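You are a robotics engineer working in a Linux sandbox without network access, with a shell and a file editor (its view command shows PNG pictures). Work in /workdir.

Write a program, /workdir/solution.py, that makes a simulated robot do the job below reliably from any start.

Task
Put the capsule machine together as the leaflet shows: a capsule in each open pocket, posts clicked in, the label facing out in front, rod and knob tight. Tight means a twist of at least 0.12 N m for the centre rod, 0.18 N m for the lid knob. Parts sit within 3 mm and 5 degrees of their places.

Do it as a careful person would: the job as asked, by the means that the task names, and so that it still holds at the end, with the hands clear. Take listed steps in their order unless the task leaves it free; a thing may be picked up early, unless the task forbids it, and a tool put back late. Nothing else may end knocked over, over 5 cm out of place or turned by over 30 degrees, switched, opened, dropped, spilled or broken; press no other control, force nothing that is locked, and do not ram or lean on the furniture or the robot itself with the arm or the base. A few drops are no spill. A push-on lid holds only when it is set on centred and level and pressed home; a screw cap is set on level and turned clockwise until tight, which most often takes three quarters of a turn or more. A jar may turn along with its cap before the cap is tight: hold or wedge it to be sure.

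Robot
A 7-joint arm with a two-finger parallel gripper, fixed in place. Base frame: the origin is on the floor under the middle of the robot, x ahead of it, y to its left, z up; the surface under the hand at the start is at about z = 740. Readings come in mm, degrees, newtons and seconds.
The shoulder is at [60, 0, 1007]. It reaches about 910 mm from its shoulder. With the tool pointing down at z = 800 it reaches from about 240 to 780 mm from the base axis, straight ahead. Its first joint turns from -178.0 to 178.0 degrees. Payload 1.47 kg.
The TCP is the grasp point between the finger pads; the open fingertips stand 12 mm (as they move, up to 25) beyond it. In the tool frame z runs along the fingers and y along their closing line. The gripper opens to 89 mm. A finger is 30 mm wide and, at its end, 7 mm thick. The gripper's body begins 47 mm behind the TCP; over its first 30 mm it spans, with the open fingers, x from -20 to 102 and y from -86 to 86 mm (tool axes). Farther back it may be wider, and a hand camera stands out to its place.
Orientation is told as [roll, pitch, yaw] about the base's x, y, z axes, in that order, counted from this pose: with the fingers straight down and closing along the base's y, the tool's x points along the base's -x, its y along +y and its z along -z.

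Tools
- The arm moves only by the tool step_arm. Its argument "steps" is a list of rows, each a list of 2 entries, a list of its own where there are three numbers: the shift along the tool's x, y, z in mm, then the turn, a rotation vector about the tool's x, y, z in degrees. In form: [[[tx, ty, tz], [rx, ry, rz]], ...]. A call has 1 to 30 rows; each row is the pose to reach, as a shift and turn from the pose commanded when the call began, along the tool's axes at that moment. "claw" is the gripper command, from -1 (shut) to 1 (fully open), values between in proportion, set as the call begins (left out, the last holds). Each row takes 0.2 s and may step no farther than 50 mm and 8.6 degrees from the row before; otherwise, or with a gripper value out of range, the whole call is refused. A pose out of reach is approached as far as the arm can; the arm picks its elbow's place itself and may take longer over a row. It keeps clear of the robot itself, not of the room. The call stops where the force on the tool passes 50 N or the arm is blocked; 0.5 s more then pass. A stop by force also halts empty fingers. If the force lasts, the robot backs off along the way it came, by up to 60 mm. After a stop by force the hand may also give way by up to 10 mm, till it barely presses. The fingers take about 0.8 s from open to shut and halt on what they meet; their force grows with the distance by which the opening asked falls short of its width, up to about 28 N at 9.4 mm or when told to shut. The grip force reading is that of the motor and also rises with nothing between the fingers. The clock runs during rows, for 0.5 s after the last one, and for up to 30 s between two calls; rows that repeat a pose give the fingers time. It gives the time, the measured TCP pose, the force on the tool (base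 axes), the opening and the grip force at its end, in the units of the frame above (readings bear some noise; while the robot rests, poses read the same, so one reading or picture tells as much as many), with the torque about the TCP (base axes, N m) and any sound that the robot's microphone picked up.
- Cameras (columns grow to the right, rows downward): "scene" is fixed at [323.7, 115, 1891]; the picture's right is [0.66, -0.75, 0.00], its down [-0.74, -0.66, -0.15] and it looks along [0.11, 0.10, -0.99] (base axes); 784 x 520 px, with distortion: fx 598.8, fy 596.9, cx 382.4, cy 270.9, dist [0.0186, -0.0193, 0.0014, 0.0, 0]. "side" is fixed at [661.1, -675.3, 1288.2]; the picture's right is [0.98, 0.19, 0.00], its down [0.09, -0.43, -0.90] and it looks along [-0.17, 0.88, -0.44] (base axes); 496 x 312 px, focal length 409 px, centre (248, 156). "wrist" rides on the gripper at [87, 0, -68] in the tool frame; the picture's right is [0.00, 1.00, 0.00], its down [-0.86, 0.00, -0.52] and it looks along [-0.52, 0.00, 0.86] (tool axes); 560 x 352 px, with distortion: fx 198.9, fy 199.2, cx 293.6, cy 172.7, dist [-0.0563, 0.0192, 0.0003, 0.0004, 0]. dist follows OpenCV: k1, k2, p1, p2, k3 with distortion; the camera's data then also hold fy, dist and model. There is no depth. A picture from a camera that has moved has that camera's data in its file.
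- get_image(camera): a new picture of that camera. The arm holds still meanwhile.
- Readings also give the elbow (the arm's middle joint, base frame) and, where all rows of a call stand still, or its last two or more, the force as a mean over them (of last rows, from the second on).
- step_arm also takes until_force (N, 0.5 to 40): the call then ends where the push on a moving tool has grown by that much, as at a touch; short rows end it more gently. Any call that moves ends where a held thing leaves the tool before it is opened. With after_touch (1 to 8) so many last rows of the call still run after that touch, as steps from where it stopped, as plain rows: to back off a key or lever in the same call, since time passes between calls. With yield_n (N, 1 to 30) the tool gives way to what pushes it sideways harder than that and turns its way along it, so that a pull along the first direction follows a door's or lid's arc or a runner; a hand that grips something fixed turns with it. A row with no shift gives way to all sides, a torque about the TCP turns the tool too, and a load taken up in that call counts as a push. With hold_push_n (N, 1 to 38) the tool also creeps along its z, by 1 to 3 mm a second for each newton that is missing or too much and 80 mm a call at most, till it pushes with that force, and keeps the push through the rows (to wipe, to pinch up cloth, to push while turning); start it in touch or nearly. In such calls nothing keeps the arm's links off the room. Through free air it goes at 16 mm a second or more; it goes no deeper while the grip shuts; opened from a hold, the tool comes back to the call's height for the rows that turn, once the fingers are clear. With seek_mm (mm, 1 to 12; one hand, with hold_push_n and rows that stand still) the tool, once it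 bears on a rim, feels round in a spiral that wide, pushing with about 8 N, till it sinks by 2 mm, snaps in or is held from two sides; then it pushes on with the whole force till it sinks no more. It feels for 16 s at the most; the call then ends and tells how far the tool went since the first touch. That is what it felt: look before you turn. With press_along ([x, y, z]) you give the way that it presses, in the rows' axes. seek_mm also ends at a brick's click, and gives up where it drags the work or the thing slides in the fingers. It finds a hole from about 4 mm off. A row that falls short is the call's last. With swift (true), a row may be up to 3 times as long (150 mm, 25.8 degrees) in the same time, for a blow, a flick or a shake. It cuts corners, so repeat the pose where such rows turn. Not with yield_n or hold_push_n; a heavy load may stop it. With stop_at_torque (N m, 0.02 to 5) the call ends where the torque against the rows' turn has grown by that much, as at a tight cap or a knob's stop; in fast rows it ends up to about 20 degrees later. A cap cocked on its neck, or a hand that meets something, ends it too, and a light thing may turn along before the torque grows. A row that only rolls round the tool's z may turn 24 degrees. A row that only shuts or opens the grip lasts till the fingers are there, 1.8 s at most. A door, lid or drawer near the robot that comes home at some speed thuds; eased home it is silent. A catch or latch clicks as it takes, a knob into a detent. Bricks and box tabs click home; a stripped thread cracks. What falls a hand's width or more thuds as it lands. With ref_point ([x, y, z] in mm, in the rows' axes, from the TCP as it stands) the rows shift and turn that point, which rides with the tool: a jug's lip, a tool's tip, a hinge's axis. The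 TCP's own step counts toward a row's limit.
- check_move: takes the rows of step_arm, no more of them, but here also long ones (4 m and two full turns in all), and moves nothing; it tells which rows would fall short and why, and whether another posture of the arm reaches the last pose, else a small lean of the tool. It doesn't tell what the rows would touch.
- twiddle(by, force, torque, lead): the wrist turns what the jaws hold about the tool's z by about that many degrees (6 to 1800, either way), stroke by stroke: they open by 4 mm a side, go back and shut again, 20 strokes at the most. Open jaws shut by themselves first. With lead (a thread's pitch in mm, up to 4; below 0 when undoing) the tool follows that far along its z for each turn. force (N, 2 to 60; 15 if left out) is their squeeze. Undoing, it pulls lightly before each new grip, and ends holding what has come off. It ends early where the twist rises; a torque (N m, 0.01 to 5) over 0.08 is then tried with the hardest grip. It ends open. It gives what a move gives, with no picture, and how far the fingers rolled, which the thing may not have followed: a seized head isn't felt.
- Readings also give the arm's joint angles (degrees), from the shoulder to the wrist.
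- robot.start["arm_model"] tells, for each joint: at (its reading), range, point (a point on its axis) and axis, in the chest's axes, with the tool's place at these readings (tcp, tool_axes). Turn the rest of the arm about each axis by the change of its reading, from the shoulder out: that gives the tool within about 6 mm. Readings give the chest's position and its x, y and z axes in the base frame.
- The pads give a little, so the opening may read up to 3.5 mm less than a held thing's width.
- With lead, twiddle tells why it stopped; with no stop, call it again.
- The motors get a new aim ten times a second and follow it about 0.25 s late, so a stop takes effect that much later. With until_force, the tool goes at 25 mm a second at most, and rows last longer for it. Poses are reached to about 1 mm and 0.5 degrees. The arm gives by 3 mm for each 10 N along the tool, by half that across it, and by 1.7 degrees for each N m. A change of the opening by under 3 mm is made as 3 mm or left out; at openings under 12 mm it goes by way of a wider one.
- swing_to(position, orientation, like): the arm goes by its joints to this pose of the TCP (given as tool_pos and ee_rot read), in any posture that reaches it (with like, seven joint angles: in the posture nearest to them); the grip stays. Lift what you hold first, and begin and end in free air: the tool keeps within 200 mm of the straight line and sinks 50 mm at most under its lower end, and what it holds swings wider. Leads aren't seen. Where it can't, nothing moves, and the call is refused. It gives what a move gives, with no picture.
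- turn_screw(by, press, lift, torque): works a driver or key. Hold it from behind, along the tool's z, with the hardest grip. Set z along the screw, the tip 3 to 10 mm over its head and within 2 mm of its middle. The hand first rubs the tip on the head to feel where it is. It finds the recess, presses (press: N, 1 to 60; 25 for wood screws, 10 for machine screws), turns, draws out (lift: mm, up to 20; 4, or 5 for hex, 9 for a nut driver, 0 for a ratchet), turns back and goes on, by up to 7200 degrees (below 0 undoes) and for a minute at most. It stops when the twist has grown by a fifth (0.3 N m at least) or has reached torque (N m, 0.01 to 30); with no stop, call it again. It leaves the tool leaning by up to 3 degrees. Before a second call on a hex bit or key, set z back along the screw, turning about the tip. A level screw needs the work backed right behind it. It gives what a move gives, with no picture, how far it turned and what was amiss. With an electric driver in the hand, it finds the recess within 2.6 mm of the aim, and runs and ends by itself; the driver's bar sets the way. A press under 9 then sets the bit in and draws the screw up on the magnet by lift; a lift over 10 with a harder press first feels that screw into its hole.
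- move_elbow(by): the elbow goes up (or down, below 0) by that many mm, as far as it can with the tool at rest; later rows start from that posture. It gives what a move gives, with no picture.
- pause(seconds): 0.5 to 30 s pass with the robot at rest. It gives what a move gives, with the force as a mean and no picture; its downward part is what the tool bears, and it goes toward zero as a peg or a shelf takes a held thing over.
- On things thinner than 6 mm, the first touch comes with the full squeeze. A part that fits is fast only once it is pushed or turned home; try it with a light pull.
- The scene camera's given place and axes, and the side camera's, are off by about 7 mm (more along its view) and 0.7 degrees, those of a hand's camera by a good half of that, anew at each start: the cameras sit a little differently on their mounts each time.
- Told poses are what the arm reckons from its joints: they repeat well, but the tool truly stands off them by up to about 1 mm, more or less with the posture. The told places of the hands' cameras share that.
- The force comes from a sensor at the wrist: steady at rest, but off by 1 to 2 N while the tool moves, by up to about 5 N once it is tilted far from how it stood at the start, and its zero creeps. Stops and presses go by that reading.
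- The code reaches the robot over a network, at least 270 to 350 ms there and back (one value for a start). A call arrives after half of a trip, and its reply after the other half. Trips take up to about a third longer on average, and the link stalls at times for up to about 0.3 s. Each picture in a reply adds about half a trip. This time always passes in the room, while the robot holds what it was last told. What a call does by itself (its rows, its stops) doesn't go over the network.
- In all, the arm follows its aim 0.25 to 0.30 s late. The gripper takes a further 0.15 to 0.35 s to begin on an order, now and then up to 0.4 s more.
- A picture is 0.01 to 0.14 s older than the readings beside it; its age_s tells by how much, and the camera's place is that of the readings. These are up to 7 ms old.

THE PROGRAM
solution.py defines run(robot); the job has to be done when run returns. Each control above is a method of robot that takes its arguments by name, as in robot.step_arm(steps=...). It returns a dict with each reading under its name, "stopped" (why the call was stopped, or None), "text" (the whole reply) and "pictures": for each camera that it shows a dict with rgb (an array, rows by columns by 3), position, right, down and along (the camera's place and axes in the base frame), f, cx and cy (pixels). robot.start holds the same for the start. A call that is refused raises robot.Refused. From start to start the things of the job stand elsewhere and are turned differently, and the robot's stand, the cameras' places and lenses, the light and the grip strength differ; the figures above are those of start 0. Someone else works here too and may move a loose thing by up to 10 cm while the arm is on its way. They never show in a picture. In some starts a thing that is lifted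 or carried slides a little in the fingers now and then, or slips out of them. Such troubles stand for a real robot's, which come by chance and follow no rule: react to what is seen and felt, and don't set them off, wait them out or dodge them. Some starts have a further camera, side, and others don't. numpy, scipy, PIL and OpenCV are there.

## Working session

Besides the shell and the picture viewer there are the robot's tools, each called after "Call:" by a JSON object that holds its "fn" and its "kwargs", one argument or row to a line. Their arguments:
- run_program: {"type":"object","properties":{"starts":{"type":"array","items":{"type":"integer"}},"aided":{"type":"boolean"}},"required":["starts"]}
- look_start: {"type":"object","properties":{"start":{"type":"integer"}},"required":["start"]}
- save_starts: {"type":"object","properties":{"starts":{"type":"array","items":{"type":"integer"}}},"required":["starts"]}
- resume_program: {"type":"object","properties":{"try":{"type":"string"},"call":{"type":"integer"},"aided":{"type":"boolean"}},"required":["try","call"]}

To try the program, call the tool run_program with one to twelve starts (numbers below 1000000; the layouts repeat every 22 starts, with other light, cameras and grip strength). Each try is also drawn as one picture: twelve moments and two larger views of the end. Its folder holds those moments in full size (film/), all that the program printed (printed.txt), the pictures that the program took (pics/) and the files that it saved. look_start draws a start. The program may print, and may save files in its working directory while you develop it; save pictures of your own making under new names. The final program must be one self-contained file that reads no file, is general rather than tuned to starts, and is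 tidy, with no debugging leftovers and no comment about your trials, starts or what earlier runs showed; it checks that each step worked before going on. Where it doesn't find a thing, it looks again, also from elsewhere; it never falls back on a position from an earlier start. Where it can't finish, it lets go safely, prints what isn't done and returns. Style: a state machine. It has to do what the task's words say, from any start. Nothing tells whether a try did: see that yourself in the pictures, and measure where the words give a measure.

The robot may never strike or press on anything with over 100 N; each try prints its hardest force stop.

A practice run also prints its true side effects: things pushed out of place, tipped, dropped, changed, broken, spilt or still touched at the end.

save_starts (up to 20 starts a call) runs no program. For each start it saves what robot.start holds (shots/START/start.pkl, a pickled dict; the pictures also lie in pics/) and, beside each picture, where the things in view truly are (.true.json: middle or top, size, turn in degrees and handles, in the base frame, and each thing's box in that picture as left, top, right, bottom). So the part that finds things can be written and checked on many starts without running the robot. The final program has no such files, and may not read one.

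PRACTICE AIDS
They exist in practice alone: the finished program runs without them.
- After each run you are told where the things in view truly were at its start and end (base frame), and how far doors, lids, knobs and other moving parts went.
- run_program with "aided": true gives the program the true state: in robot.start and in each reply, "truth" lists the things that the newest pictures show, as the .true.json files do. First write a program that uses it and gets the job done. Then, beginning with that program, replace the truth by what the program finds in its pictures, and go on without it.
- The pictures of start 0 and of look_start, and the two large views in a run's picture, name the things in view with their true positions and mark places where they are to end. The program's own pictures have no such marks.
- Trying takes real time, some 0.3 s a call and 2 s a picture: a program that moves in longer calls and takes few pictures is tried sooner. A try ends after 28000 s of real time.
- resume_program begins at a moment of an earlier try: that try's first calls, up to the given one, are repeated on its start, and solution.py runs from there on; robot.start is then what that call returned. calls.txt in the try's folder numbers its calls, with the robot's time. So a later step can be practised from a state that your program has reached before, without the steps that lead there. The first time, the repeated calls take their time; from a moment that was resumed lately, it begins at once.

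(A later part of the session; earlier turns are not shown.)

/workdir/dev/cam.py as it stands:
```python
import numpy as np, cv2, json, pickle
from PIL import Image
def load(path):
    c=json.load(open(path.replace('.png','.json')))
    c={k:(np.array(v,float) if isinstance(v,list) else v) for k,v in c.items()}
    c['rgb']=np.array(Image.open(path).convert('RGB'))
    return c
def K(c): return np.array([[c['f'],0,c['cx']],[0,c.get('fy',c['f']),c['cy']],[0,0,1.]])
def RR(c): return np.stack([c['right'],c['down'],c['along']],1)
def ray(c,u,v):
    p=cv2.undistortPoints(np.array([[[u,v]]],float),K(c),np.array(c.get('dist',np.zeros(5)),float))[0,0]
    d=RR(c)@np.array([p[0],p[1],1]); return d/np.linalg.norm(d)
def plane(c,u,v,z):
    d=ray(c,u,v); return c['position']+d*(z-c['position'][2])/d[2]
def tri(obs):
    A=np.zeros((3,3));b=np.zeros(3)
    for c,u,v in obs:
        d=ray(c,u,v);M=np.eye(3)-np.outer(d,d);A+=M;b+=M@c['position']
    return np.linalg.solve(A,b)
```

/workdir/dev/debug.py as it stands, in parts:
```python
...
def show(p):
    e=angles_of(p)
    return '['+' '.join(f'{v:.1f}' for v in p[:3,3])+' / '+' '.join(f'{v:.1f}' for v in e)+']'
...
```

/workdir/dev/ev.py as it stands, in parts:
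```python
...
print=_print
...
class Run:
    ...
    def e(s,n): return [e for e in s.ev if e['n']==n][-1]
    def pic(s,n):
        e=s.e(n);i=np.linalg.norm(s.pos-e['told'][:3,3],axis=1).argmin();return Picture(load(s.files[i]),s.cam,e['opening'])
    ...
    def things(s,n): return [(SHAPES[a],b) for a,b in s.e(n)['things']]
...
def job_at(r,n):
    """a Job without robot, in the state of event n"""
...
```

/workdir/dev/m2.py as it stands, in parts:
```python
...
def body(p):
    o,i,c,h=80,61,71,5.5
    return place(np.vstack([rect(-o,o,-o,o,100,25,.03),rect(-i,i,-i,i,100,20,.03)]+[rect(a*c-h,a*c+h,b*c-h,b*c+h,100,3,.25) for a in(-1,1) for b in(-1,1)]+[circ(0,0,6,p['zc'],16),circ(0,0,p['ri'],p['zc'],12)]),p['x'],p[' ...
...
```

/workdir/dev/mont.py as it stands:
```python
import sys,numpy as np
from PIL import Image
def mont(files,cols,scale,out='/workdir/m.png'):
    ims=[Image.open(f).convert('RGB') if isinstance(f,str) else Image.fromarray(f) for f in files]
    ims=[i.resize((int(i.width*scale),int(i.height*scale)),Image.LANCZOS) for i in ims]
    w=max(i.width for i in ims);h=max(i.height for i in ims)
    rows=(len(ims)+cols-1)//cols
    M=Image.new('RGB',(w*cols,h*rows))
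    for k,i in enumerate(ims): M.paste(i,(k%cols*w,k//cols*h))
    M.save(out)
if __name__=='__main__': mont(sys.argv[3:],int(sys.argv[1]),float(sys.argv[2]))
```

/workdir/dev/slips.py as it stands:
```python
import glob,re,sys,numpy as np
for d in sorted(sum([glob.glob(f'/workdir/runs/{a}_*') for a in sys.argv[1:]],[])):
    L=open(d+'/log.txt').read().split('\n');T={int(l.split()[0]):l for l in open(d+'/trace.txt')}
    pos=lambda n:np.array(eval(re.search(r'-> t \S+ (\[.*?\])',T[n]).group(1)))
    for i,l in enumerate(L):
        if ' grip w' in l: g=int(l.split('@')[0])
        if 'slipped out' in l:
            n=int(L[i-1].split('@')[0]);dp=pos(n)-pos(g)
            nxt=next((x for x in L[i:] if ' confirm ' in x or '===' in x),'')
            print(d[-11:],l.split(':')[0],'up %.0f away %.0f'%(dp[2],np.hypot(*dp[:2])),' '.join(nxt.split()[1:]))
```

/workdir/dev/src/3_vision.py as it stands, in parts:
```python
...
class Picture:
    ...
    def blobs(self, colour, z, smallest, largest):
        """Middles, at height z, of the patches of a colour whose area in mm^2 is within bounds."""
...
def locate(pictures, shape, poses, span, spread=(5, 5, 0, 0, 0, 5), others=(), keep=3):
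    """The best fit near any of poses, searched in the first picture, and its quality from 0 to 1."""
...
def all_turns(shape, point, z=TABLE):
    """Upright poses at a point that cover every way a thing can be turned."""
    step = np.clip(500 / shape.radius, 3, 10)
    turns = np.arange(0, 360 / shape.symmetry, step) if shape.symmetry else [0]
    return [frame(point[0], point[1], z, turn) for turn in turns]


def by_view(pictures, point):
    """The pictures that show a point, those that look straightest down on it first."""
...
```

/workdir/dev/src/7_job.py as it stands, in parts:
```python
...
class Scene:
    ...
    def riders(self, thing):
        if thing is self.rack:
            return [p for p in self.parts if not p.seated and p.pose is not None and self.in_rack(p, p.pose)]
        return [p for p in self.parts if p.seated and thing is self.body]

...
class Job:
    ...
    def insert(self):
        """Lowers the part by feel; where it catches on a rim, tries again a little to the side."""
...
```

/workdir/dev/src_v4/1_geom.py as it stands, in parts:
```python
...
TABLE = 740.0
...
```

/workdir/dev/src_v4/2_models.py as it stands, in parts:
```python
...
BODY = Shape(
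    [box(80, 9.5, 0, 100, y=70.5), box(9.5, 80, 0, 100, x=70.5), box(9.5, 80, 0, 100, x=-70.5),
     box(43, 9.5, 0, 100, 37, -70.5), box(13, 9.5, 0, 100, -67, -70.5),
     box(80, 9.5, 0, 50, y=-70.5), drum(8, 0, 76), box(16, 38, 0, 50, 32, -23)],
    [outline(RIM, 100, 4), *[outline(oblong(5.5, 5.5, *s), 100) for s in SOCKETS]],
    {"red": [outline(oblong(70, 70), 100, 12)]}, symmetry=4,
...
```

```bash
cd /workdir; cat dev/src/3_vision.py; sed -n 1,227p dev/src/2_models.py
```

```text
# ---------------------------------------------------------------- pictures

TABLE_TINT = np.array([0.83, 1.0, 0.93], np.float32)
DIRECTIONS = 8


class Camera:
    """Holds the correction between a camera's told place and its true one."""

    def __init__(self, mount=None):
        self.mount = mount
        self.correction = np.eye(4)


class Picture:
    def __init__(self, data, camera, opening=None):
        self.camera, self.opening = camera, opening
        self.told = np.eye(4)
        self.told[:3] = np.c_[data["right"], data["down"], data["along"], data["position"]]
        self.focal = np.array([data["f"], data.get("fy", data["f"])], float)
        self.centre = np.array([data["cx"], data["cy"]], float) - 0.5
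        self.dist = np.array(data.get("dist", np.zeros(5)), float)
        rgb = cv2.GaussianBlur(np.asarray(data["rgb"], np.float32), (0, 0), 0.6)
        green = (rgb[..., 1] > 1.08 * rgb[..., 0] + 2) & (rgb[..., 1] > 0.97 * rgb[..., 2])
        table = np.median(rgb[green], axis=0) if green.mean() > 0.02 else 120 * TABLE_TINT
        self.rgb = rgb * (TABLE_TINT / table).astype(np.float32)    # the table's green becomes 1

    @property
    def pose(self):
        return self.told @ self.camera.correction

    @property
    def tool(self):
        return self.told @ inverse(self.camera.mount)

    def pixels(self, points):
        """Where points in the camera's frame show."""
        depth = np.maximum(points[..., 2], 5)
        x, y = np.clip(points[..., 0] / depth, -3, 3), np.clip(points[..., 1] / depth, -3, 3)
        k1, k2, p1, p2, _ = self.dist
        r = x * x + y * y
        grow = 1 + r * (k1 + r * k2)
        return np.stack([x * grow + 2 * p1 * x * y + p2 * (r + 2 * x * x),
                         y * grow + 2 * p2 * x * y + p1 * (r + 2 * y * y)], -1) * self.focal + self.centre

    def project(self, points):
        return self.pixels(carry(inverse(self.pose), points))

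    def on_level(self, pixels, z):
        """The points at height z that show at these pixels."""
        flat = (np.reshape(pixels, (-1, 1, 2)) - self.centre) / self.focal
        flat = cv2.undistortPoints(flat, np.eye(3), self.dist)[:, 0]
        rays = np.c_[flat, np.ones(len(flat))] @ self.pose[:3, :3].T
        eye = self.pose[:3, 3]
        return eye + rays * ((z - eye[2]) / np.minimum(rays[:, 2:], -1e-3))

    @cached_property
    def clear(self):
        """1 where the picture is not hidden by the hand."""
        mask = np.zeros(self.rgb.shape[:2], np.uint8)
        mask[4:-4, 4:-4] = 1
        if self.opening is not None:
            mask[-28:] = 0
            to_camera = inverse(self.camera.mount @ self.camera.correction)
            cube = np.array(list(itertools.product((-1, 1), repeat=3)))
            for solid in np.array(fingers(self.opening)):
                corners = self.pixels(carry(to_camera, solid[:3] + cube * (solid[3:6] + 0.8)))
                cv2.fillConvexPoly(mask, cv2.convexHull(np.round(corners).astype(np.int32)), 0)
        return mask

    @cached_property
    def colours(self):
        hue, sat, value = cv2.split(cv2.cvtColor(cv2.GaussianBlur(self.rgb, (0, 0), 0.7), cv2.COLOR_RGB2HSV))
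        green = (hue > 100) & (hue < 190) & (sat > 0.09)
        masks = {
            "green": green & (sat < 0.4) & (value > 0.3),
            "red": ((hue < 14) | (hue > 345)) & (sat > 0.42),
            "pink": (hue > 295) & (hue < 352) & (sat > 0.14) & (sat < 0.62) & (value > 0.6),
            "wood": (hue > 20) & (hue < 50) & (sat > 0.2) & (sat < 0.66),
            "orange": (hue > 8) & (hue < 34) & (sat > 0.55),
            "yellow": (hue > 40) & (hue < 64) & (sat > 0.55),
            "straw": (hue > 47) & (hue < 80) & (sat > 0.22) & (sat <= 0.55),
            "blue": (hue > 200) & (hue < 245) & (sat > 0.35) & (value > 0.3),
            "black": (value < 0.28) | ((value < 0.7) & (sat < 0.3) & ~green),
            "pale": (sat < 0.14) & (value > 0.65) & ~green,
        }
        return {name: mask.astype(np.uint8) for name, mask in masks.items()}

    @cached_property
    def edge_maps(self):
        """Edge strength from 0 to 1, one map for each direction of the edge's normal."""
        gx, gy = (cv2.Sobel(self.rgb, cv2.CV_32F, *order, scale=1 / 8) for order in ((1, 0), (0, 1)))
        total = np.sqrt((gx * gx + gy * gy).sum(2)) + 1e-6
        maps = []
        for k in range(DIRECTIONS):
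            nx, ny, _ = heading(180 * k / DIRECTIONS).astype(np.float32)
            share = np.linalg.norm(gx * nx + gy * ny, axis=2) / total
            maps.append(share ** 8 * total ** 2 / (total ** 2 + 0.06 ** 2))
        return np.array(maps)

    def lookup(self, image, pixels, *layer):
        height, width = self.clear.shape
        u = np.clip(pixels[..., 0] + 0.5, 0, width - 1).astype(int)
        v = np.clip(pixels[..., 1] + 0.5, 0, height - 1).astype(int)
        return image[(*layer, v, u)]

    def blobs(self, colour, z, smallest, largest):
        """Middles, at height z, of the patches of a colour whose area in mm^2 is within bounds."""
        mask = cv2.morphologyEx(self.colours[colour] & self.clear, cv2.MORPH_OPEN, np.ones((3, 3)))
        count, _, stats, middles = cv2.connectedComponentsWithStats(mask)
        found = []
        for i in range(1, count):
            a, b, c = self.on_level(middles[i] + [[0, 0], [1, 0], [0, 1]], z)
            if smallest < stats[i, cv2.CC_STAT_AREA] * abs(np.cross(b - a, c - a)[2]) < largest:
                found.append(a)
        return found

    def nearest_edges(self, pixels, normals, reach):
        """Offset along each normal to the most likely edge, and that edge's strength."""
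        offsets = np.arange(-reach - 1, reach + 1.01, 0.25)
        probes = (pixels[:, None] + offsets[:, None] * normals[:, None]).astype(np.float32)
        profile = cv2.remap(self.rgb, probes[..., 0], probes[..., 1], cv2.INTER_CUBIC)
        slope = np.linalg.norm(profile[:, 4:] - profile[:, :-4], axis=2)
        before, middle, after = slope[:, :-2], slope[:, 1:-1], slope[:, 2:]
        offsets = offsets[3:-3]
        peaks = middle * ((middle >= before) & (middle > after))
        best = (peaks * np.exp(-(offsets / reach) ** 2)).argmax(1)
        at = np.arange(len(best)), best
        bend = np.minimum(before[at] - 2 * middle[at] + after[at], -1e-9)
        return offsets[best] + np.clip(0.125 * (before[at] - after[at]) / bend, -0.2, 0.2), peaks[at]


# ---------------------------------------------------------------- model fitting

WEAKEST_EDGE = 0.035
TIPPED = 15.0


def distance_to(points, things, limit=100.0):
    """Distance, up to a limit, from each point to the nearest of things, given as (shape, pose)."""
    nearest = np.full(points.shape[:-1], float(limit))
    for shape, pose in things:
        away = points - carry(pose, shape.middle)
        close = np.einsum("...i,...i", away, away) < (shape.radius + np.maximum(nearest, 0)) ** 2
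        if close.any():
            nearest[close] = np.minimum(nearest[close], shape.distance(carry(inverse(pose), points[close])))
    return nearest


def in_sight(points, eye, things):
    seen = np.ones(len(points), bool)
    for shape, pose in things:
        back = inverse(pose)
        seen &= ~shape.hides(carry(back, points), carry(back, eye))
    return seen


def facing(edges, eye):
    """Which edge samples count for an eye, given in the shape's frame."""
    view = eye - edges[:, :3]
    return edges[:, 7] * view[..., 2] * (view[..., 0] * edges[:, 4] - view[..., 1] * edges[:, 3]) <= 0


def thinned(rows, limit):
    return rows[np.linspace(0, len(rows) - 1, min(limit, len(rows))).astype(int)]


def visible_edges(picture, shape, pose, others=(), every=False):
    """Points and directions, in the shape's frame, of the edge samples that face the camera."""
    eye = carry(inverse(pose), picture.pose[:3, 3])
    edges = shape.all_edges if every or tilt_of(pose) > TIPPED else shape.edges
    edges = edges[facing(edges, eye)]
    points = edges[:, :3] + edges[:, 6:7] * unit(np.cross(edges[:, 3:6], edges[:, :3] - eye))
    seen = in_sight(carry(pose, points), picture.pose[:3, 3], [(shape, pose), *others])
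    return points[seen], edges[seen, 3:6]


def outline_in(picture, to_camera, points, directions):
    """Pixels and normals of edge samples."""
    pixels = picture.pixels(carry(to_camera, points))
    along = unit(picture.pixels(carry(to_camera, points + 0.1 * directions)) - pixels)
    return pixels, along[:, ::-1] * [-1, 1]


def fit_edges(views, to_cameras, spread, reaches):
    """Finds the values that lay the edge samples of views on the pictures' edges.

    views lists (picture, points, directions); to_cameras(values) gives for each view the pose of
    its samples in the camera; spread tells how far from zero each value is expected to be.
    Returns the values and the share of samples that lie on an edge."""
    spread = np.array(spread, float)
    free = np.flatnonzero(spread)
    values, support = np.zeros(len(spread)), 0.0
    for reach in reaches:
        poses = to_cameras(values)
        nudged = [to_cameras(values + 0.01 * np.eye(len(values))[i]) for i in free]
        slopes, misses, strengths = [], [], []
        for k, (picture, points, directions) in enumerate(views):
            pixels, normals = outline_in(picture, poses[k], points, directions)
            shown = picture.lookup(picture.clear, pixels) > 0
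            if not shown.any():
                continue
            points, pixels, normals = points[shown], pixels[shown], normals[shown]
            miss, strength = picture.nearest_edges(pixels, normals, reach)
            moves = [((picture.pixels(carry(n[k], points)) - pixels) * normals).sum(1) for n in nudged]
            slopes.append(np.transpose(moves) / 0.01)
            misses.append(miss)
            strengths.append(strength)
        if sum(map(len, misses)) < 8:
            return values, 0.0
        slope, miss, strength = np.vstack(slopes), np.concatenate(misses), np.concatenate(strengths)
        trust = np.clip(strength / WEAKEST_EDGE - 0.7, 0, 2)
        step = np.zeros(len(free))
        for scale in (reach, reach / 2, reach / 4, reach / 4):
            weight = trust / (1 + ((miss - slope @ step) / scale) ** 2)
            stiffness = slope.T @ (slope * weight[:, None]) + np.diag(spread[free] ** -2)
            step = np.linalg.solve(stiffness, slope.T @ (weight * miss) - values[free] / spread[free] ** 2)
        values[free] += step
        support = np.mean((abs(miss - slope @ step) < 0.7) & (strength > WEAKEST_EDGE))
    return values, support


def refine(pictures, shape, pose, spread=(5, 5, 0, 0, 0, 5), others=(), axes=None, reaches=(3, 2, 1.5, 1.2)):
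    """Fits a thing's pose, letting it shift along and turn about axes (the base's if left out)."""
    if axes is None:
        axes = frame(*carry(pose, [0, 0, shape.middle[2]]))
    views = [(p, *visible_edges(p, shape, pose, others)) for p in pictures]
    cameras, rest = [inverse(p.pose) @ axes for p in pictures], inverse(axes) @ pose
    values, support = fit_edges(views, lambda v: [c @ twist(v) @ rest for c in cameras], spread, reaches)
    return axes @ twist(values) @ rest, support


def colour_worth(pictures, shape, pose, others=()):
    """How well a thing's painted points show their colour, up to 1."""
    hits = []
    for picture, (colour, points) in itertools.product(pictures, shape.paints.items()):
        points = carry(pose, points)
        pixels = picture.project(points[in_sight(points, picture.pose[:3, 3], others)])
        hits.extend(picture.lookup(picture.colours[colour], pixels[picture.lookup(picture.clear, pixels) > 0]))
    return min(1.0, 0.15 + (np.mean(hits) if len(hits) > 6 else not shape.paints))


def search(picture, shape, poses, span, keep=3, plane=np.eye(3)[:2]):
    """Slides each pose by up to span within plane and returns those that match the picture best."""
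    middle = carry(poses[0], [0, 0, shape.height])
    pixel = 1 / np.linalg.norm(picture.project(middle + plane) - picture.project(middle), axis=1).max()
    count = int(np.clip(span / (1.5 * pixel), 1, 10))
    steps = np.linspace(-span, span, 2 * count + 1)
    shifts = np.array(list(itertools.product(steps, steps))) @ plane
    moves = (shifts @ picture.pose[:3, :3])[:, None].astype(np.float32)

    def score(image, points, *layer):
        pixels = picture.pixels(points.astype(np.float32) + moves)
        shown = picture.lookup(picture.clear, pixels) > 0
        return np.where(shown, picture.lookup(image, pixels, *layer), 0.3).mean(1)

    ranked = []
    for pose in poses:
        to_camera = inverse(picture.pose) @ pose
        points, directions = (thinned(rows, 100) for rows in visible_edges(picture, shape, pose))
        if len(points) < 6:
            continue
        normals = outline_in(picture, to_camera, points, directions)[1]
        layer = np.round(np.arctan2(normals[:, 1], normals[:, 0]) / np.pi * DIRECTIONS).astype(int)
        total = score(picture.edge_maps, carry(to_camera, points), layer % DIRECTIONS)
        for colour, painted in shape.paints.items():
            total += 0.6 * score(picture.colours[colour], carry(to_camera, painted))
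        ranked.append((total.max(), shifted(pose, shifts[total.argmax()])))
    ranked.sort(key=lambda entry: -entry[0])
    return [pose for _, pose in ranked[:keep]]


def locate(pictures, shape, poses, span, spread=(5, 5, 0, 0, 0, 5), others=(), keep=3):
    """The best fit near any of poses, searched in the first picture, and its quality from 0 to 1."""
    best = poses[0], 0.0
    for start in search(pictures[0], shape, poses, span, keep):
        pose, quality = refine(pictures, shape, start, spread, others)
        quality *= colour_worth(pictures, shape, pose, others)
        if quality > best[1]:
            best = pose, quality
    return best


def all_turns(shape, point, z=TABLE):
    """Upright poses at a point that cover every way a thing can be turned."""
    step = np.clip(500 / shape.radius, 3, 10)
    turns = np.arange(0, 360 / shape.symmetry, step) if shape.symmetry else [0]
    return [frame(point[0], point[1], z, turn) for turn in turns]


def by_view(pictures, point):
    """The pictures that show a point, those that look straightest down on it first."""
    around = np.asarray(point) + [[x, y, 0] for x, y in [(0, 0), *oblong(25, 25)]]

    def badness(picture):
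        hidden = 1 - picture.lookup(picture.clear, picture.project(around)).mean()
        return hidden + unit(point - picture.pose[:3, 3])[2]
    return sorted((p for p in pictures if badness(p) < 0), key=badness)


def calibrate(pictures, body):
    """Fits the hand camera's correction along with the body's pose; returns that pose and the support."""
    camera = pictures[0].camera
    for reaches in ((12, 9, 6, 4), (3, 2, 1.5, 1.2, 1.2)):
        views = [(p, *visible_edges(p, BODY, body)) for p in pictures]
        cameras = [inverse(p.pose) @ body for p in pictures]
        values, support = fit_edges(views, lambda v: [inverse(twist(v)) @ c @ twist(v[6:]) for c in cameras],
                                    (4, 4, 4, 0.4, 0.4, 0.4, 8, 8, 0, 0, 0, 3), reaches)
        camera.correction, body = camera.correction @ twist(values), body @ twist(values[6:])
        for picture in pictures:
            vars(picture).pop("clear", None)
    return body, support




def fit_in_hand(picture, shape, held, pinch, doubt, may_sink):
    """A held part's pose in the tool's frame.

    One view tells little along its line of sight. So a move between the pads is believed only
    where it fits clearly better than none, and a slide downward most readily."""
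    gripped, axes = picture.tool @ held, picture.tool @ pinch
    axes = axes @ frame(pitch=np.degrees(np.arctan2(axes[2, 0], axes[2, 2])))
    is_broad = shape in (MECHANISM, DECK, WHEEL, BRUSH, LID)
    crosswise = abs(shape.all_edges[:, 3:6] @ held[1, :3]) > 0.5
    drawn = shape if is_broad else shape.drawn_as(shape.all_edges[crosswise & (shape.all_edges[:, 6] == 0)])

    def fit(start, across, down, swing, cost):
        spread = (across, 0.5, down, 0.2, swing, 0.2 * bool(shape.symmetry))
        pose, quality = refine([picture], drawn, start, spread, axes=axes, reaches=(2, 1.5, 1.2))
        change = inverse(axes) @ pose @ inverse(gripped) @ axes
        cost += abs(np.r_[change[[0, 2], 3], turn_of(change)[1]]) @ [0.02, 0.004, 0.008]
        return pose, quality - doubt * cost

    pose, worth = fit(gripped, 1, 0.5, 0.7, 0) if is_broad else fit(gripped, 0.3, 0.3, 0.1, 0)
    swung = [axes @ frame(pitch=pitch) @ inverse(axes) @ gripped for pitch in range(-30, 31)]
    fits = [fit(start, 0.3 + across, 2 if may_sink else 0.5, swing, 0.03 + 0.12 * max(across, swing))
            for across, (starts, swing) in itertools.product((0, 1), (([gripped], 0.1), (swung, 1)))
            for start in search(picture, drawn, starts, 12, 4, (axes[:3, [0, 2]] * [across, may_sink]).T)]
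    slid, slid_worth = max(fits, key=lambda entry: entry[1], default=(pose, 0))
    log(f"inhand q {worth:.2f} {show(inverse(axes) @ pose @ inverse(gripped) @ axes)} slid q {slid_worth:.2f} {show(inverse(axes) @ slid @ inverse(gripped) @ axes)} w {picture.opening}", [picture], [(shape, pose), (shape, slid)])  #D
    if shape is not PANE and slid_worth > max(worth, 0.45):
        return inverse(picture.tool) @ slid
    return inverse(picture.tool) @ pose if is_broad and worth > 0.55 else held


# ---------------------------------------------------------------- shapes
# An edge sample is a point, a direction, a radius and a side. Where the radius is not zero, the
# sample stands for the outline of a round thing, which lies that far beside the point. Where the
# side is not zero, it counts only from where its upright face is hidden (1) or shows (-1).

def line(a, b, radius=0.0, pitch=2.5):
    a, b = np.array(a, float), np.array(b, float)
    count = max(2, int(np.linalg.norm(b - a) / pitch))
    points = a + np.linspace(0, 1, count + 2)[1:-1, None] * (b - a)
    return np.c_[points, np.tile([*unit(b - a), radius, 0], (count, 1))]


def outline(corners, z, pitch=2.5):
    sides = zip(corners, [*corners[1:], corners[0]])
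    return np.vstack([line([*a, z], [*b, z], pitch=pitch) for a, b in sides])


def uprights(corners, z0, z1, pitch=2.5):
    return np.vstack([line([*c, z0], [*c, z1], pitch=pitch) for c in corners])


def oblong(half_x, half_y, x=0.0, y=0.0):
    return [(x - half_x, y - half_y), (x + half_x, y - half_y),
            (x + half_x, y + half_y), (x - half_x, y + half_y)]


def ring(radius, z, x=0.0, y=0.0):
    """A circle; a radius below zero makes it the edge of a hole."""
    a = np.linspace(0, 2 * np.pi, max(12, int(2.5 * abs(radius))), endpoint=False)
    return np.c_[x + radius * np.cos(a), y + radius * np.sin(a), z + 0 * a,
                 -np.sin(a), np.cos(a), np.zeros((len(a), 3))]


def shaft(radius, z0, z1, x=0.0, y=0.0):
    return np.vstack([line((x, y, z0), (x, y, z1), side * radius) for side in (-1, 1)])


def ball(radius, z):
    return ring(0, z) + [0, 0, 0, 0, 0, 0, radius, 0]


def plate(edges, thickness):
    """The upper and lower edges of a plate, each only where it is the plate's silhouette."""
    return np.vstack([edges + [0, 0, 0, 0, 0, 0, 0, 1], edges + [0, 0, -thickness, 0, 0, 0, 0, -1]])


def box(half_x, half_y, z0, z1, x=0.0, y=0.0):
    return [x, y, (z0 + z1) / 2, half_x, half_y, (z1 - z0) / 2, 0]


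def drum(radius, z0, z1, x=0.0, y=0.0):
    return [x, y, (z0 + z1) / 2, radius, radius, (z1 - z0) / 2, 1]


class Shape:
    """What a thing looks like (edges, points of given colours) and the room that it takes."""

    def __init__(self, solids, edges=(), paints=None, symmetry=1, flanks=(), opaque=None):
        self.solids = np.array(solids, float)
        self.opaque = self.solids[:opaque]    # the others are clear
        self.edges = np.vstack([np.zeros((0, 8)), *edges])
        self.all_edges = np.vstack([self.edges, *flanks])    # with those that matter once it has tipped over
        self.paints = {colour: np.vstack(points)[:, :3] for colour, points in (paints or {}).items()}
        self.symmetry = symmetry    # look-alike turns about z; 0 for a round thing
        low = (self.solids[:, :3] - self.solids[:, 3:6]).min(0)
        high = (self.solids[:, :3] + self.solids[:, 3:6]).max(0)
        self.middle, self.radius = (low + high) / 2, np.linalg.norm(high - low) / 2
        self.height = high[2]

    def distance(self, points):
        """Signed distance from points in the shape's own frame to its solids."""
        nearest = np.full(points.shape[:-1], np.inf)
        for x, y, z, half_x, half_y, half_z, is_round in self.solids:
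            dx, dy = abs(points[..., 0] - x), abs(points[..., 1] - y)
            dz = abs(points[..., 2] - z) - half_z
            dx, dy = (np.hypot(dx, dy) - half_x, -half_y) if is_round else (dx - half_x, dy - half_y)
            outside = np.sqrt(sum(np.maximum(d, 0) ** 2 for d in (dx, dy, dz)))
            within = np.minimum(np.maximum(np.maximum(dx, dy), dz), 0)
            nearest = np.minimum(nearest, outside + within)
        return nearest

    def hides(self, points, eye):
        """Which points the solids hide from an eye, all in the shape's own frame."""
        hidden, rays = np.zeros(len(points), bool), unit(eye - points) + 1e-9
        for solid in self.opaque:
            start, half = points - solid[:3], solid[3:6] - 0.25
            enter, leave = np.sort([(-half - start) / rays, (half - start) / rays], axis=0)
            if solid[6]:
                speed = (rays[:, :2] ** 2).sum(1)
                closest = -(start * rays)[:, :2].sum(1) / speed
                chord = np.sqrt(np.maximum(closest ** 2 + (half[0] ** 2 - (start[:, :2] ** 2).sum(1)) / speed, 0))
                enter[:, :2], leave[:, :2] = (closest - chord)[:, None], (closest + chord)[:, None]
            hidden |= np.maximum(enter.max(1), 1.5) < leave.min(1)
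        return hidden

    def drawn_as(self, *edges):
        other = copy.copy(self)
        other.edges = other.all_edges = np.vstack(edges)
        return other

    @cached_property
    def skin(self):
        """Points on the solids' surfaces, for clearance checks."""
        clouds = []
        for solid in self.solids:
            axes = [np.linspace(-1, 1, min(9, int(half / 4) + 2)) for half in solid[3:6]]
            cube = np.array(list(itertools.product(*axes)))
            cube = cube[abs(cube).max(1) == 1]
            if solid[6]:
                cube[:, :2] = unit(cube[:, :2]) * abs(cube[:, :2]).max(1, keepdims=True)
            clouds.append(solid[:3] + cube * solid[3:6])
        return np.vstack(clouds)


SOCKETS = oblong(71, 71)
POCKETS = [(36, 0), (0, 36), (-36, 0), (0, -36)]
RIM = [(-54, -80), (-54, -61), (-61, -61), (-61, 61), (61, 61), (61, -61), (-6, -61),
       (-6, -80), (80, -80), (80, 80), (-80, 80), (-80, -80)]
MECHANISM_TOP = [(-30, -12.4), (30, -12.4), (30, -8.3), (23.5, -8.3), (23.5, 12.4),
                 (-23.5, 12.4), (-23.5, -8.3), (-30, -8.3)]
BRUSH_PLATE = [(19, -57), (19, 57), (4.4, 57), (-18.8, 20), (-18.8, -20), (4.4, -57)]
ROD_SLOT = frame(-87.4, -58, 8)
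POST_SLOTS = [frame(x, y, 10) for x, y in oblong(27.5, 27.5, -85.2, 22.5)]
PANE_SLOTS = [frame(62.5, y, 8) for y in (-57, -19, 19, 57)]
SLOT_EDGES = [*[outline(oblong(5.7, 5.7, *slot[:2, 3]), 22) for slot in POST_SLOTS],
              *[outline(oblong(67, 2.1, *slot[:2, 3]), 22, 5) for slot in PANE_SLOTS]]
PANE_LEAN = 4.0
LABEL = np.array(list(itertools.product(range(-52, 53, 4), [-1.5], (69, 77, 85))))

BODY = Shape(
    [box(80, 9.5, 0, 100, y=70.5), box(9.5, 80, 0, 100, x=70.5), box(9.5, 80, 0, 100, x=-70.5),
     box(43, 9.5, 0, 100, 37, -70.5), box(13, 9.5, 0, 100, -67, -70.5),
     box(80, 9.5, 0, 50, y=-70.5), drum(8, 0, 76), box(16, 38, 0, 50, 32, -23)],
    [outline(RIM, 100, 4), *[outline(oblong(5.5, 5.5, *s), 100) for s in SOCKETS]],
    {"red": [outline(oblong(70, 70), 100, 12)]}, symmetry=4,
    flanks=[outline(oblong(80, 80), 0, 4), uprights([*oblong(80, 80), *oblong(61, 61)], 0, 100, 4)])
DRAWER = Shape(
    [box(19.2, 38.4, 0, 31), box(15.8, 3, 0, 75)],
    [outline(oblong(15.8, 3), 75, 1.5), plate(outline(oblong(19.2, 38.4), 31), 31),
     uprights(oblong(15.8, 3), 40, 75, 5)],
    {"black": [outline(oblong(14, 32), 31, 8), line((-14, 0, 75), (14, 0, 75))]}, symmetry=2,
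    flanks=[uprights(oblong(19.2, 38.4), 0, 31)])
MECHANISM = Shape(
    [box(23.5, 12.4, 8, 58), box(30, 2.05, 0, 58, y=-10.35), box(28, 1.95, 0, 47.5, y=14.35),
     box(19.7, 5.7, 22, 30, y=-22.3), box(11, 2.1, 15, 38, y=-14.5)],
    [outline(MECHANISM_TOP, 58, 2), outline(oblong(19.7, 5.7, y=-22.3), 30, 3)],
    {"pale": [outline(oblong(20, 9), 58, 5), line((-16, -23, 30), (16, -23, 30), pitch=4)]},
    flanks=[uprights(oblong(30, 2.05, y=-10.35), 0, 58, 3), outline(oblong(30, 2.05, y=-10.35), 0, 3),
            uprights([(-23.5, 12.4), (23.5, 12.4)], 48, 58), uprights([(-28, 16.3), (28, 16.3)], 0, 47),
            *[line((-28, 16.3, z), (28, 16.3, z)) for z in (0, 47.5)]])
DECK = Shape(
    [box(60, 60, 0, 5), box(10, 10, 0, 24), box(8.5, 8.5, 0, 28),
     drum(3, 0, 18, 50, 50), drum(3, 0, 18, 50, -50)],
    [plate(outline(oblong(60, 60), 5, 3), 5), plate(ring(-17.2, 5, 36), 5), ring(4.2, 28)],
    {"pale": [outline(oblong(56, 56), 5, 14), *[ring(8, 5, *p) for p in POCKETS[1:]]]})
WHEEL = Shape(
    [drum(57, 0, 10.2), box(14.5, 14.5, 0, 30)],
    [plate(ring(57, 10.2)[::2], 10.2), *[plate(ring(-16.9, 10.2, *p), 10.2) for p in POCKETS],
     outline(oblong(14.5, 14.5), 30, 4), outline(oblong(10.5, 10.5), 30)],
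    {"blue": [ring(2, 10, *c) for c in oblong(30, 30)]}, symmetry=4)
BRUSH = Shape(
    [*[box(7.3 + 2.32 * k, 57 - 7.4 * k, 16, 19.4, x=11.7 - 2.32 * k) for k in range(6)],
     box(3, 17.7, 16, 38, x=2), drum(6.5, 0, 19, 12, 50), drum(6.5, 0, 19, 12, -50)],
    [plate(outline(BRUSH_PLATE, 19.4), 3.5), outline(oblong(3, 17.7, x=2), 38, 2),
     uprights(oblong(3, 17.7, x=2), 21, 38, 4), shaft(6.5, 0, 15, 12, 50), shaft(6.5, 0, 15, 12, -50)],
    {"yellow": [outline([(16, -53), (16, 53), (6, 53), (-15, 19), (-15, -19), (6, -53)], 19.4, 8),
                line((2, -16, 37), (2, 16, 37), pitch=5)]})
STAND = Shape(
    [box(58.8, 27.4, 0, 8), box(25, 20, 0, 20), box(3, 16, 0, 20, x=50), box(3, 16, 0, 20, x=-50)],
    [outline(oblong(58.8, 27.4), 8, 4)], {"wood": [outline(oblong(55, 24), 8, 10)]}, symmetry=2,
    flanks=[outline(oblong(58.8, 27.4), 0, 4)])
CAPSULE = Shape(
    [drum(15.5, 0, 12), drum(14.5, 0, 22), drum(11.5, 0, 28), drum(6, 0, 32)],
    [ring(15.5, 12), ring(15.5, 0.5), ball(10.7, 20)],
    {"pink": [ring(3, 24), ring(6, 21)]}, symmetry=0, flanks=[shaft(15.5, 0, 12)], opaque=1)
ROD = Shape(
    [drum(3.5, 0, 160), drum(11, 58, 77.5)],
    [shaft(3.5, 82, 144), shaft(3.8, 146, 160), ring(11, 77.5), ring(3.5, 160), shaft(3.5, 2, 56),
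     shaft(11, 58, 77.5)], symmetry=0, flanks=[ring(11, 58), ring(3.5, 0)])
POST = Shape(
    [box(8.5, 8.5, 12, 112), box(5, 5, 0, 12)],
    [outline(oblong(2.3, 2.3, *c), 112) for c in oblong(5.8, 5.8)], symmetry=4,
    flanks=[uprights([*oblong(9, 9), *oblong(9, 2), *oblong(2, 9)], 14, 106, 8),
            outline(oblong(9, 9), 11, 2), uprights(oblong(5, 5), 0, 12), outline(oblong(4.5, 4.5), 0)])
PANE = Shape(
    [box(66, 1.5, 0, 99)],
    [outline(oblong(66, 1.55), 99, 4), uprights([(-66, 0), (66, 0)], 20, 99, 6)], symmetry=2,
    flanks=[outline(oblong(66, 1.55), 0, 4), uprights([(-66, 0), (66, 0)], 0, 99, 3)], opaque=0)
LID = Shape(
    [box(84.5, 84.5, 0, 12), drum(20, 0, 26)],
    [plate(outline(oblong(84.4, 84.4), 11.8, 5), 11.8), ring(20, 26), ring(5.2, 26)],
    {"red": [outline(oblong(78, 78), 12, 20), outline(oblong(45, 45), 12, 20)]}, symmetry=4)
KNOB = Shape(
    [drum(14, 0, 18.5), drum(10.6, 0, 22.3)],
    [ring(10.6, 22.3), ring(14, 18.5)], {"pale": [ring(4, 22.3), ring(8, 22.3)]}, symmetry=0,
    flanks=[ring(14, 0), ring(4, 0), shaft(14, 0, 18.5)])
RACK = Shape(
    [box(142.5, 80, 0, 22), drum(10.5, 0, 50, -87.4, -58)],
    [outline(oblong(142.5, 80), 22, 5)], {"wood": [outline(oblong(135, 73), 22, 20)]}, symmetry=2,
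    flanks=[*SLOT_EDGES, outline(oblong(142.5, 80), 0, 5), ring(10, 50, -87.4, -58), shaft(10, 22, 50, -87.4, -58)])
LEAFLET = Shape(
    [box(210, 90 - 4.6 * k, 0, 16 * k, y=90 + 4.6 * k) for k in range(1, 17)],
    [line((-210, 0, 5), (210, 0, 5), pitch=8),
     *[line((x, 0, 5), (x, 110, 196), pitch=6) for x in (-210, 210)]],
    {"pale": [line((-200, 3, 11), (200, 3, 11), pitch=20)]})
SLOTTED_RACK = RACK.drawn_as(RACK.edges, *SLOT_EDGES)
ROD_TIP = ROD.drawn_as(shaft(3.8, 149, 160), ring(3.5, 160))


def tip_length(opening):
    """How far the fingertips stand beyond the TCP: they swing forward as they shut."""
    return np.interp(opening, [0, 8, 22, 33, 44, 67, 89], [24.4, 24.8, 25, 24.6, 23.4, 19.3, 12])


def fingers(opening):
    tip, pad = tip_length(opening), opening / 2
    layers = [(pad, pad + 7, tip - 17, tip), (pad, pad + 11.5, tip - 33, tip - 17),
              (pad, pad + 18, tip - 45, tip - 33), (pad * 0.8, pad * 0.8 + 36, -36, tip - 45),
              (pad * 0.6, pad * 0.6 + 54, -47, -36)]
    return [box(15, (outer - inner) / 2, z0, z1, y=side * (outer + inner) / 2)
            for inner, outer, z0, z1 in layers for side in (-1, 1)]


@lru_cache(maxsize=64)
def hand(opening):
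    """Fingers, gripper body and camera in the tool's frame."""
    return Shape([*fingers(opening), box(32, 60 + 0.3 * opening, -150, -47), box(38, 30, -125, -47, x=66)])
```

```bash
cd /workdir; ls runs | tr '\n' ' '; echo; grep -H " stock " runs/0[23]*/log.txt | awk -F: '{print $1 ":" $2}' | grep -v -E "log.txt:(1[0-9]|2[0-9]|3[0-9])@" | cut -c6-170 | head -40; python3 dev/slips.py 01* 02* 030 2>&1 | cut -c1-150 | tail -80
```

```text
002_start1 004_start0 005_start0 006_start0 007_start0 008_start22 008_start23 008_start24 008_start25 008_start26 008_start27 008_start28 008_start29 008_start30 008_start31 008_start32 009_start0 010_start0 010_start1 010_start2 010_start3 011_start2 012_start2 013_start2 014_start0 015_start10 015_start11 015_start12 015_start13 015_start15 015_start18 015_start4 015_start5 015_start6 015_start7 015_start8 015_start9 016_start9 017_start36 018_start36 019_start38 020_start36 020_start39 020_start41 020_start42 020_start43 020_start44 020_start45 020_start46 020_start47 020_start48 020_start55 020_start57 021_start45 022_start45 023_start45 024_start45 025_start45 026_start45 027_start45 028_start45 029_start45 030_start36 030_start39 030_start41 030_start42 030_start43 030_start44 030_start47 030_start55 030_start60 030_start62 030_start71 030_start78 
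020_start36/log.txt:6@8 stock rack [397.2 183.5 740.0 / 0.0 0.0 172.8] q [(0.77)]
020_start39/log.txt:6@9 stock rack [531.9 226.2 740.0 / 0.0 0.0 -179.0] q [(0.72)]
020_start39/log.txt:590@1282 stock rack [531.9 204.6 740.0 / 0.0 0.0 1.4] q [(0.99)]
020_start39/log.txt:611@1340 stock machine body [684.0 -448.0 740.0 / 0.0 0.0 22.7] q [(0.33), (0.12)]
020_start41/log.txt:6@9 stock rack [298.7 595.5 740.0 / 0.0 0.0 46.3] q [(0.51), (0.27), (0.18)]
020_start41/log.txt:377@1051 stock capsule 2 None q []
020_start41/log.txt:401@1104 stock capsule 2 None q []
020_start41/log.txt:440@1193 stock capsule 2 None q []
020_start41/log.txt:473@1262 stock capsule 2 None q []
020_start41/log.txt:491@1307 stock capsule 2 None q []
020_start41/log.txt:513@1363 stock capsule 2 None q []
020_start41/log.txt:589@1514 stock capsule 2 None q []
020_start41/log.txt:637@1613 stock capsule 2 None q []
020_start41/log.txt:659@1664 stock machine body [730.9 106.3 740.0 / 0.0 0.0 45.3] q [(0.12), (0.12)]
020_start41/log.txt:659@1664 stock capsule 2 None q []
020_start41/log.txt:678@1712 stock machine body [749.3 138.1 740.0 / 0.0 0.0 45.6] q [(0.14), (0.11)]
020_start41/log.txt:678@1712 stock capsule 2 None q []
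020_start41/log.txt:698@1762 stock capsule 2 None q []
020_start41/log.txt:718@1811 stock machine body [718.0 165.3 740.0 / 0.0 0.0 45.4] q [(0.11), (0.11)]
020_start41/log.txt:718@1811 stock capsule 2 None q []
020_start41/log.txt:737@1860 stock machine body [732.6 119.0 740.0 / 0.0 0.0 46.6] q [(0.12), (0.09)]
020_start41/log.txt:737@1860 stock capsule 2 None q []
020_start41/log.txt:759@1916 stock capsule 2 None q []
020_start41/log.txt:779@1962 stock machine body [734.6 110.7 740.0 / 0.0 0.0 44.9] q [(0.13), (0.11)]
020_start41/log.txt:779@1962 stock capsule 2 None q []
020_start41/log.txt:802@2016 stock machine body [749.5 137.9 740.0 / 0.0 0.0 45.4] q [(0.14), (0.13)]
020_start41/log.txt:802@2016 stock capsule 2 None q []
020_start41/log.txt:826@2066 stock capsule 2 None q []
020_start42/log.txt:6@10 stock rack [499.8 181.4 740.0 / 0.0 0.0 0.5] q [(0.64)]
020_start42/log.txt:50@120 stock lid knob [322.3 -356.6 740.0 / 0.0 0.0 0.0] q [(0.7)]
020_start42/log.txt:74@183 stock lid knob [338.2 -278.5 740.0 / 0.0 0.0 0.0] q [(0.43), (0.1), (0.09)]
020_start42/log.txt:548@1316 stock lid knob [526.7 430.2 740.0 / 0.0 0.0 -0.0] q [(0.09), (0.07)]
020_start42/log.txt:615@1496 stock lid knob [321.1 -355.9 740.0 / 0.0 0.0 0.0] q [(0.11), (0.09)]
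020_start42/log.txt:685@1676 stock lid knob [514.6 430.7 740.0 / 0.0 0.0 0.0] q [(0.1)]
020_start42/log.txt:743@1837 stock lid knob [526.0 429.9 740.0 / 0.0 0.0 0.0] q [(0.13)]
020_start43/log.txt:7@12 stock rack [490.3 197.6 740.0 / 0.0 0.0 177.3] q [(0.8)]
020_start43/log.txt:836@1858 stock rack [487.8 172.9 740.0 / 0.0 0.0 176.5] q [(0.96)]
020_start44/log.txt:7@10 stock rack [256.0 563.0 740.0 / 0.0 0.0 41.0] q [(0.75)]
020_start45/log.txt:7@10 stock rack [222.6 567.1 740.0 / 0.0 0.0 50.8] q [(0.78)]
020_start46/log.txt:6@8 stock rack [264.7 445.4 740.0 / 0.0 0.0 58.3] q [(0.75)]
Traceback (most recent call last):
  File "/workdir/dev/slips.py", line 3, in <module>
    L=open(d+'/log.txt').read().split('\n');T={int(l.split()[0]):l for l in open(d+'/trace.txt')}
      ~~~~^^^^^^^^^^^^^^
FileNotFoundError: [Errno 2] No such file or directory: '/workdir/runs/010_start0/log.txt'
```

```bash
cd /workdir; python3 dev/slips.py 015 020 030 2>&1 | cut -c1-130 | tail -80
```

```text
015_start11 post 1 up 150 away 0 === post 2
015_start11 plain pane 1 up 162 away 6 === plain pane 2
015_start15 post 4 up 133 away 319 === front pane
/015_start8 front pane up 26 away 1 === plain pane 1
020_start36 post 3 up 148 away 1 confirm 0.32 [656.0 -140.0 748.7 / -87.6 -0.1 9.6]
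020_start36 lid up 132 away 12 confirm 0.97 [604.7 -546.3 740.0 / 0.0 0.0 84.7]
020_start36 lid knob up 145 away 1 confirm 0.82 [359.1 -473.0 762.7 / 178.3 -3.0 138.8]
020_start39 deck plate up 34 away 1 confirm 1.00 [608.2 56.0 740.0 / 0.0 0.0 -92.0]
020_start39 plain pane 3 up 29 away 106 confirm 0.53 [595.2 134.8 751.8 / 16.2 -0.0 -178.6]
020_start41 capsule 2 up 175 away 1 confirm 0.05 [681.5 243.8 776.0 / 166.7 -59.0 153.0]
020_start41 post 3 up 155 away 305 confirm 0.92 [468.0 510.6 740.0 / 0.0 0.0 -45.2]
020_start41 post 3 up 151 away 0 confirm 0.91 [447.7 492.5 749.3 / -89.9 3.5 90.7]
020_start41 plain pane 2 up 248 away 1 confirm 0.28 [556.9 560.5 793.0 / 89.6 46.5 35.0]
020_start42 capsule 1 up 32 away 0 confirm 0.88 [510.1 -494.8 740.0 / 0.0 0.0 0.0]
020_start42 post 3 up 159 away 98 confirm 0.97 [482.6 194.6 762.1 / 0.0 0.0 -180.0]
020_start42 post 4 up 136 away 312 confirm 0.94 [580.9 43.8 739.8 / 0.0 0.0 -91.3]
020_start42 front pane up 25 away 2 confirm 0.83 [561.2 113.3 847.2 / 166.0 -0.2 0.3]
020_start43 capsule 3 up 119 away 1 confirm 0.90 [379.7 -424.4 740.0 / 0.0 0.0 0.0]
020_start43 post 4 up 26 away 0 confirm 0.26 [485.2 -92.8 759.0 / 94.9 1.2 107.3]
020_start43 front pane up 26 away 0 confirm 0.68 [554.5 98.9 750.1 / -15.8 -3.2 -2.0]
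030_start36 centre rod up 55 away 1 confirm 0.57 [307.1 135.4 748.0 / 0.0 0.0 172.8]
030_start36 front pane up 274 away 213 confirm 0.93 [347.6 -52.0 742.2 / 88.8 0.7 3.8]
030_start36 front pane up 290 away 332 confirm 0.17 [512.7 -356.1 830.5 / -167.4 -70.1 -110.6]
030_start36 plain pane 1 up 119 away 2 confirm 0.33 [501.3 -428.1 803.5 / 27.9 -77.0 -126.5]
030_start36 plain pane 2 up 25 away 1 confirm 0.95 [664.3 202.4 742.4 / -89.0 -0.2 173.3]
030_start36 lid up 79 away 105 
030_start39 post 2 up 224 away 1 confirm 0.94 [473.3 221.1 750.0 / 0.0 0.0 0.7]
030_start39 post 2 up 275 away 227 confirm 0.80 [519.3 10.8 749.9 / 108.4 -88.9 -66.6]
030_start39 plain pane 2 up 227 away 297 confirm 0.94 [557.1 52.0 751.6 / 87.0 -7.6 110.9]
030_start41 coin mechanism up 150 away 1 confirm 0.69 [475.6 131.2 780.7 / 118.8 0.4 121.7]
030_start41 lid knob up 276 away 233 confirm 0.38 [522.8 679.7 757.1 / 11.8 -44.9 -177.0]
030_start42 post 2 up 189 away 1 confirm 0.76 [435.5 174.8 772.4 / 90.9 -6.1 -92.6]
030_start43 capsule 1 up 173 away 0 confirm 0.82 [409.8 -517.7 759.0 / 122.8 -76.1 -95.1]
030_start60 deck plate up 25 away 0 confirm 1.00 [521.4 453.4 740.0 / 0.0 0.0 58.0]
030_start60 post 2 up 252 away 213 confirm 0.83 [418.5 342.4 750.3 / -90.7 -2.4 -105.7]
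030_start60 front pane up 270 away 174 confirm 0.95 [347.3 420.9 764.1 / -94.8 11.3 -61.7]
030_start62 brush plate up 147 away 56 confirm 0.96 [760.8 186.6 737.8 / -0.2 -26.9 -114.0]
030_start62 post 2 up 225 away 290 confirm 0.88 [437.8 421.5 750.6 / -91.1 10.6 178.4]
030_start62 post 4 up 130 away 137 confirm 0.85 [241.1 560.9 773.3 / -90.7 -3.3 -163.9]
030_start71 post 1 up 226 away 310 confirm 0.83 [460.3 -69.6 750.4 / -90.4 -8.2 89.6]
030_start78 plain pane 1 up 256 away 174 confirm 0.88 [463.1 525.6 742.5 / 74.3 -0.3 -141.1]
```

```bash
cd /workdir; grep -n "stock machine" runs/030_start36/log.txt | head -3; cat > /tmp/q2.py <<'E'
import sys;sys.path.insert(0,'/workdir/dev')
from ev import *
r=Run('030_start36')
E=[e for e in r.ev if e['tag']=='search' and e['n']>605][:6]
print([e['n'] for e in E])
ns=sorted(e['n'] for e in E)[:3]
j=job_at(r,ns[-1]);P=[r.pic(n) for n in ns]
print(show(j.scene.body.pose))
for p in P: print(np.round(p.blobs('red',TABLE+80,3000,90000)))
b=j.scene.body;oth=j.scene.things(b,j.part,*j.scene.riders(b))
t=time.time()
views=by_view(P,b.pose[:3,3])
poses=[q for x in (-50,0,50) for y in (-50,0,50) for q in all_turns(BODY,b.pose[:3,3]+[x,y,0])]
pose,q=locate(views,BODY,poses,28,others=oth,keep=6);print(show(pose),q,time.time()-t)
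E
python3 /tmp/q2.py; tail -5 runs/030_start36/log.txt | cut -c1-200; ls runs/030_start36 | head -30
```

```text
247:618@1516 stock machine body 0.05 [567.5 -484.1 740.0 / 0.0 0.0 84.7] q [(0.21)]
266:672@1629 stock machine body 0.07 [577.2 -486.0 740.0 / 0.0 0.0 -2.5] q [(0.23)]
315:830@2011 stock machine body 0.02 [533.4 -445.7 740.0 / 0.0 0.0 20.6] q [(0.18), (0.16)]
[622, 624, 628, 614, 616, 618]
[450.9 -233.4 740.0 / 0.0 0.0 -83.7]
[[ 582. -508.  820.]
 [ 698. -275.  820.]
 [ 442. -329.  820.]]
[[ 837.   67.  820.]
 [ 597. -458.  820.]
 [ 469. -258.  820.]]
[[401. 551. 820.]]
[439.9 -312.8 740.0 / 0.0 0.0 86.0] 0.21058917897327706 1.4282035827636719
1405@3215   ! step_arm stops so far: 7, the hardest at 74 N | stopped in row 13: the held thing left the tool; the commanded pose is now the measured one
1405@3215 SETBACK
lid: it slipped out of the fingers
Not done: lid, lid knob
END calls 1409 clock 3223 cpu 430
calls.txt
cp018.pkl
cp042.pkl
cp062.pkl
cp080.pkl
cp098.pkl
cp117.pkl
cp1206.pkl
cp1310.pkl
cp134.pkl
cp152.pkl
cp169.pkl
cp313.pkl
cp346.pkl
cp377.pkl
cp412.pkl
cp442.pkl
cp694.pkl
cp860.pkl
ev.pkl
film
film.png
log.txt
o020_close.jpg
o030_inhand.jpg
o035_inhand.jpg
o042_placed.jpg
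o046_close.jpg
o055_inhand.jpg
o062_placed.jpg
```

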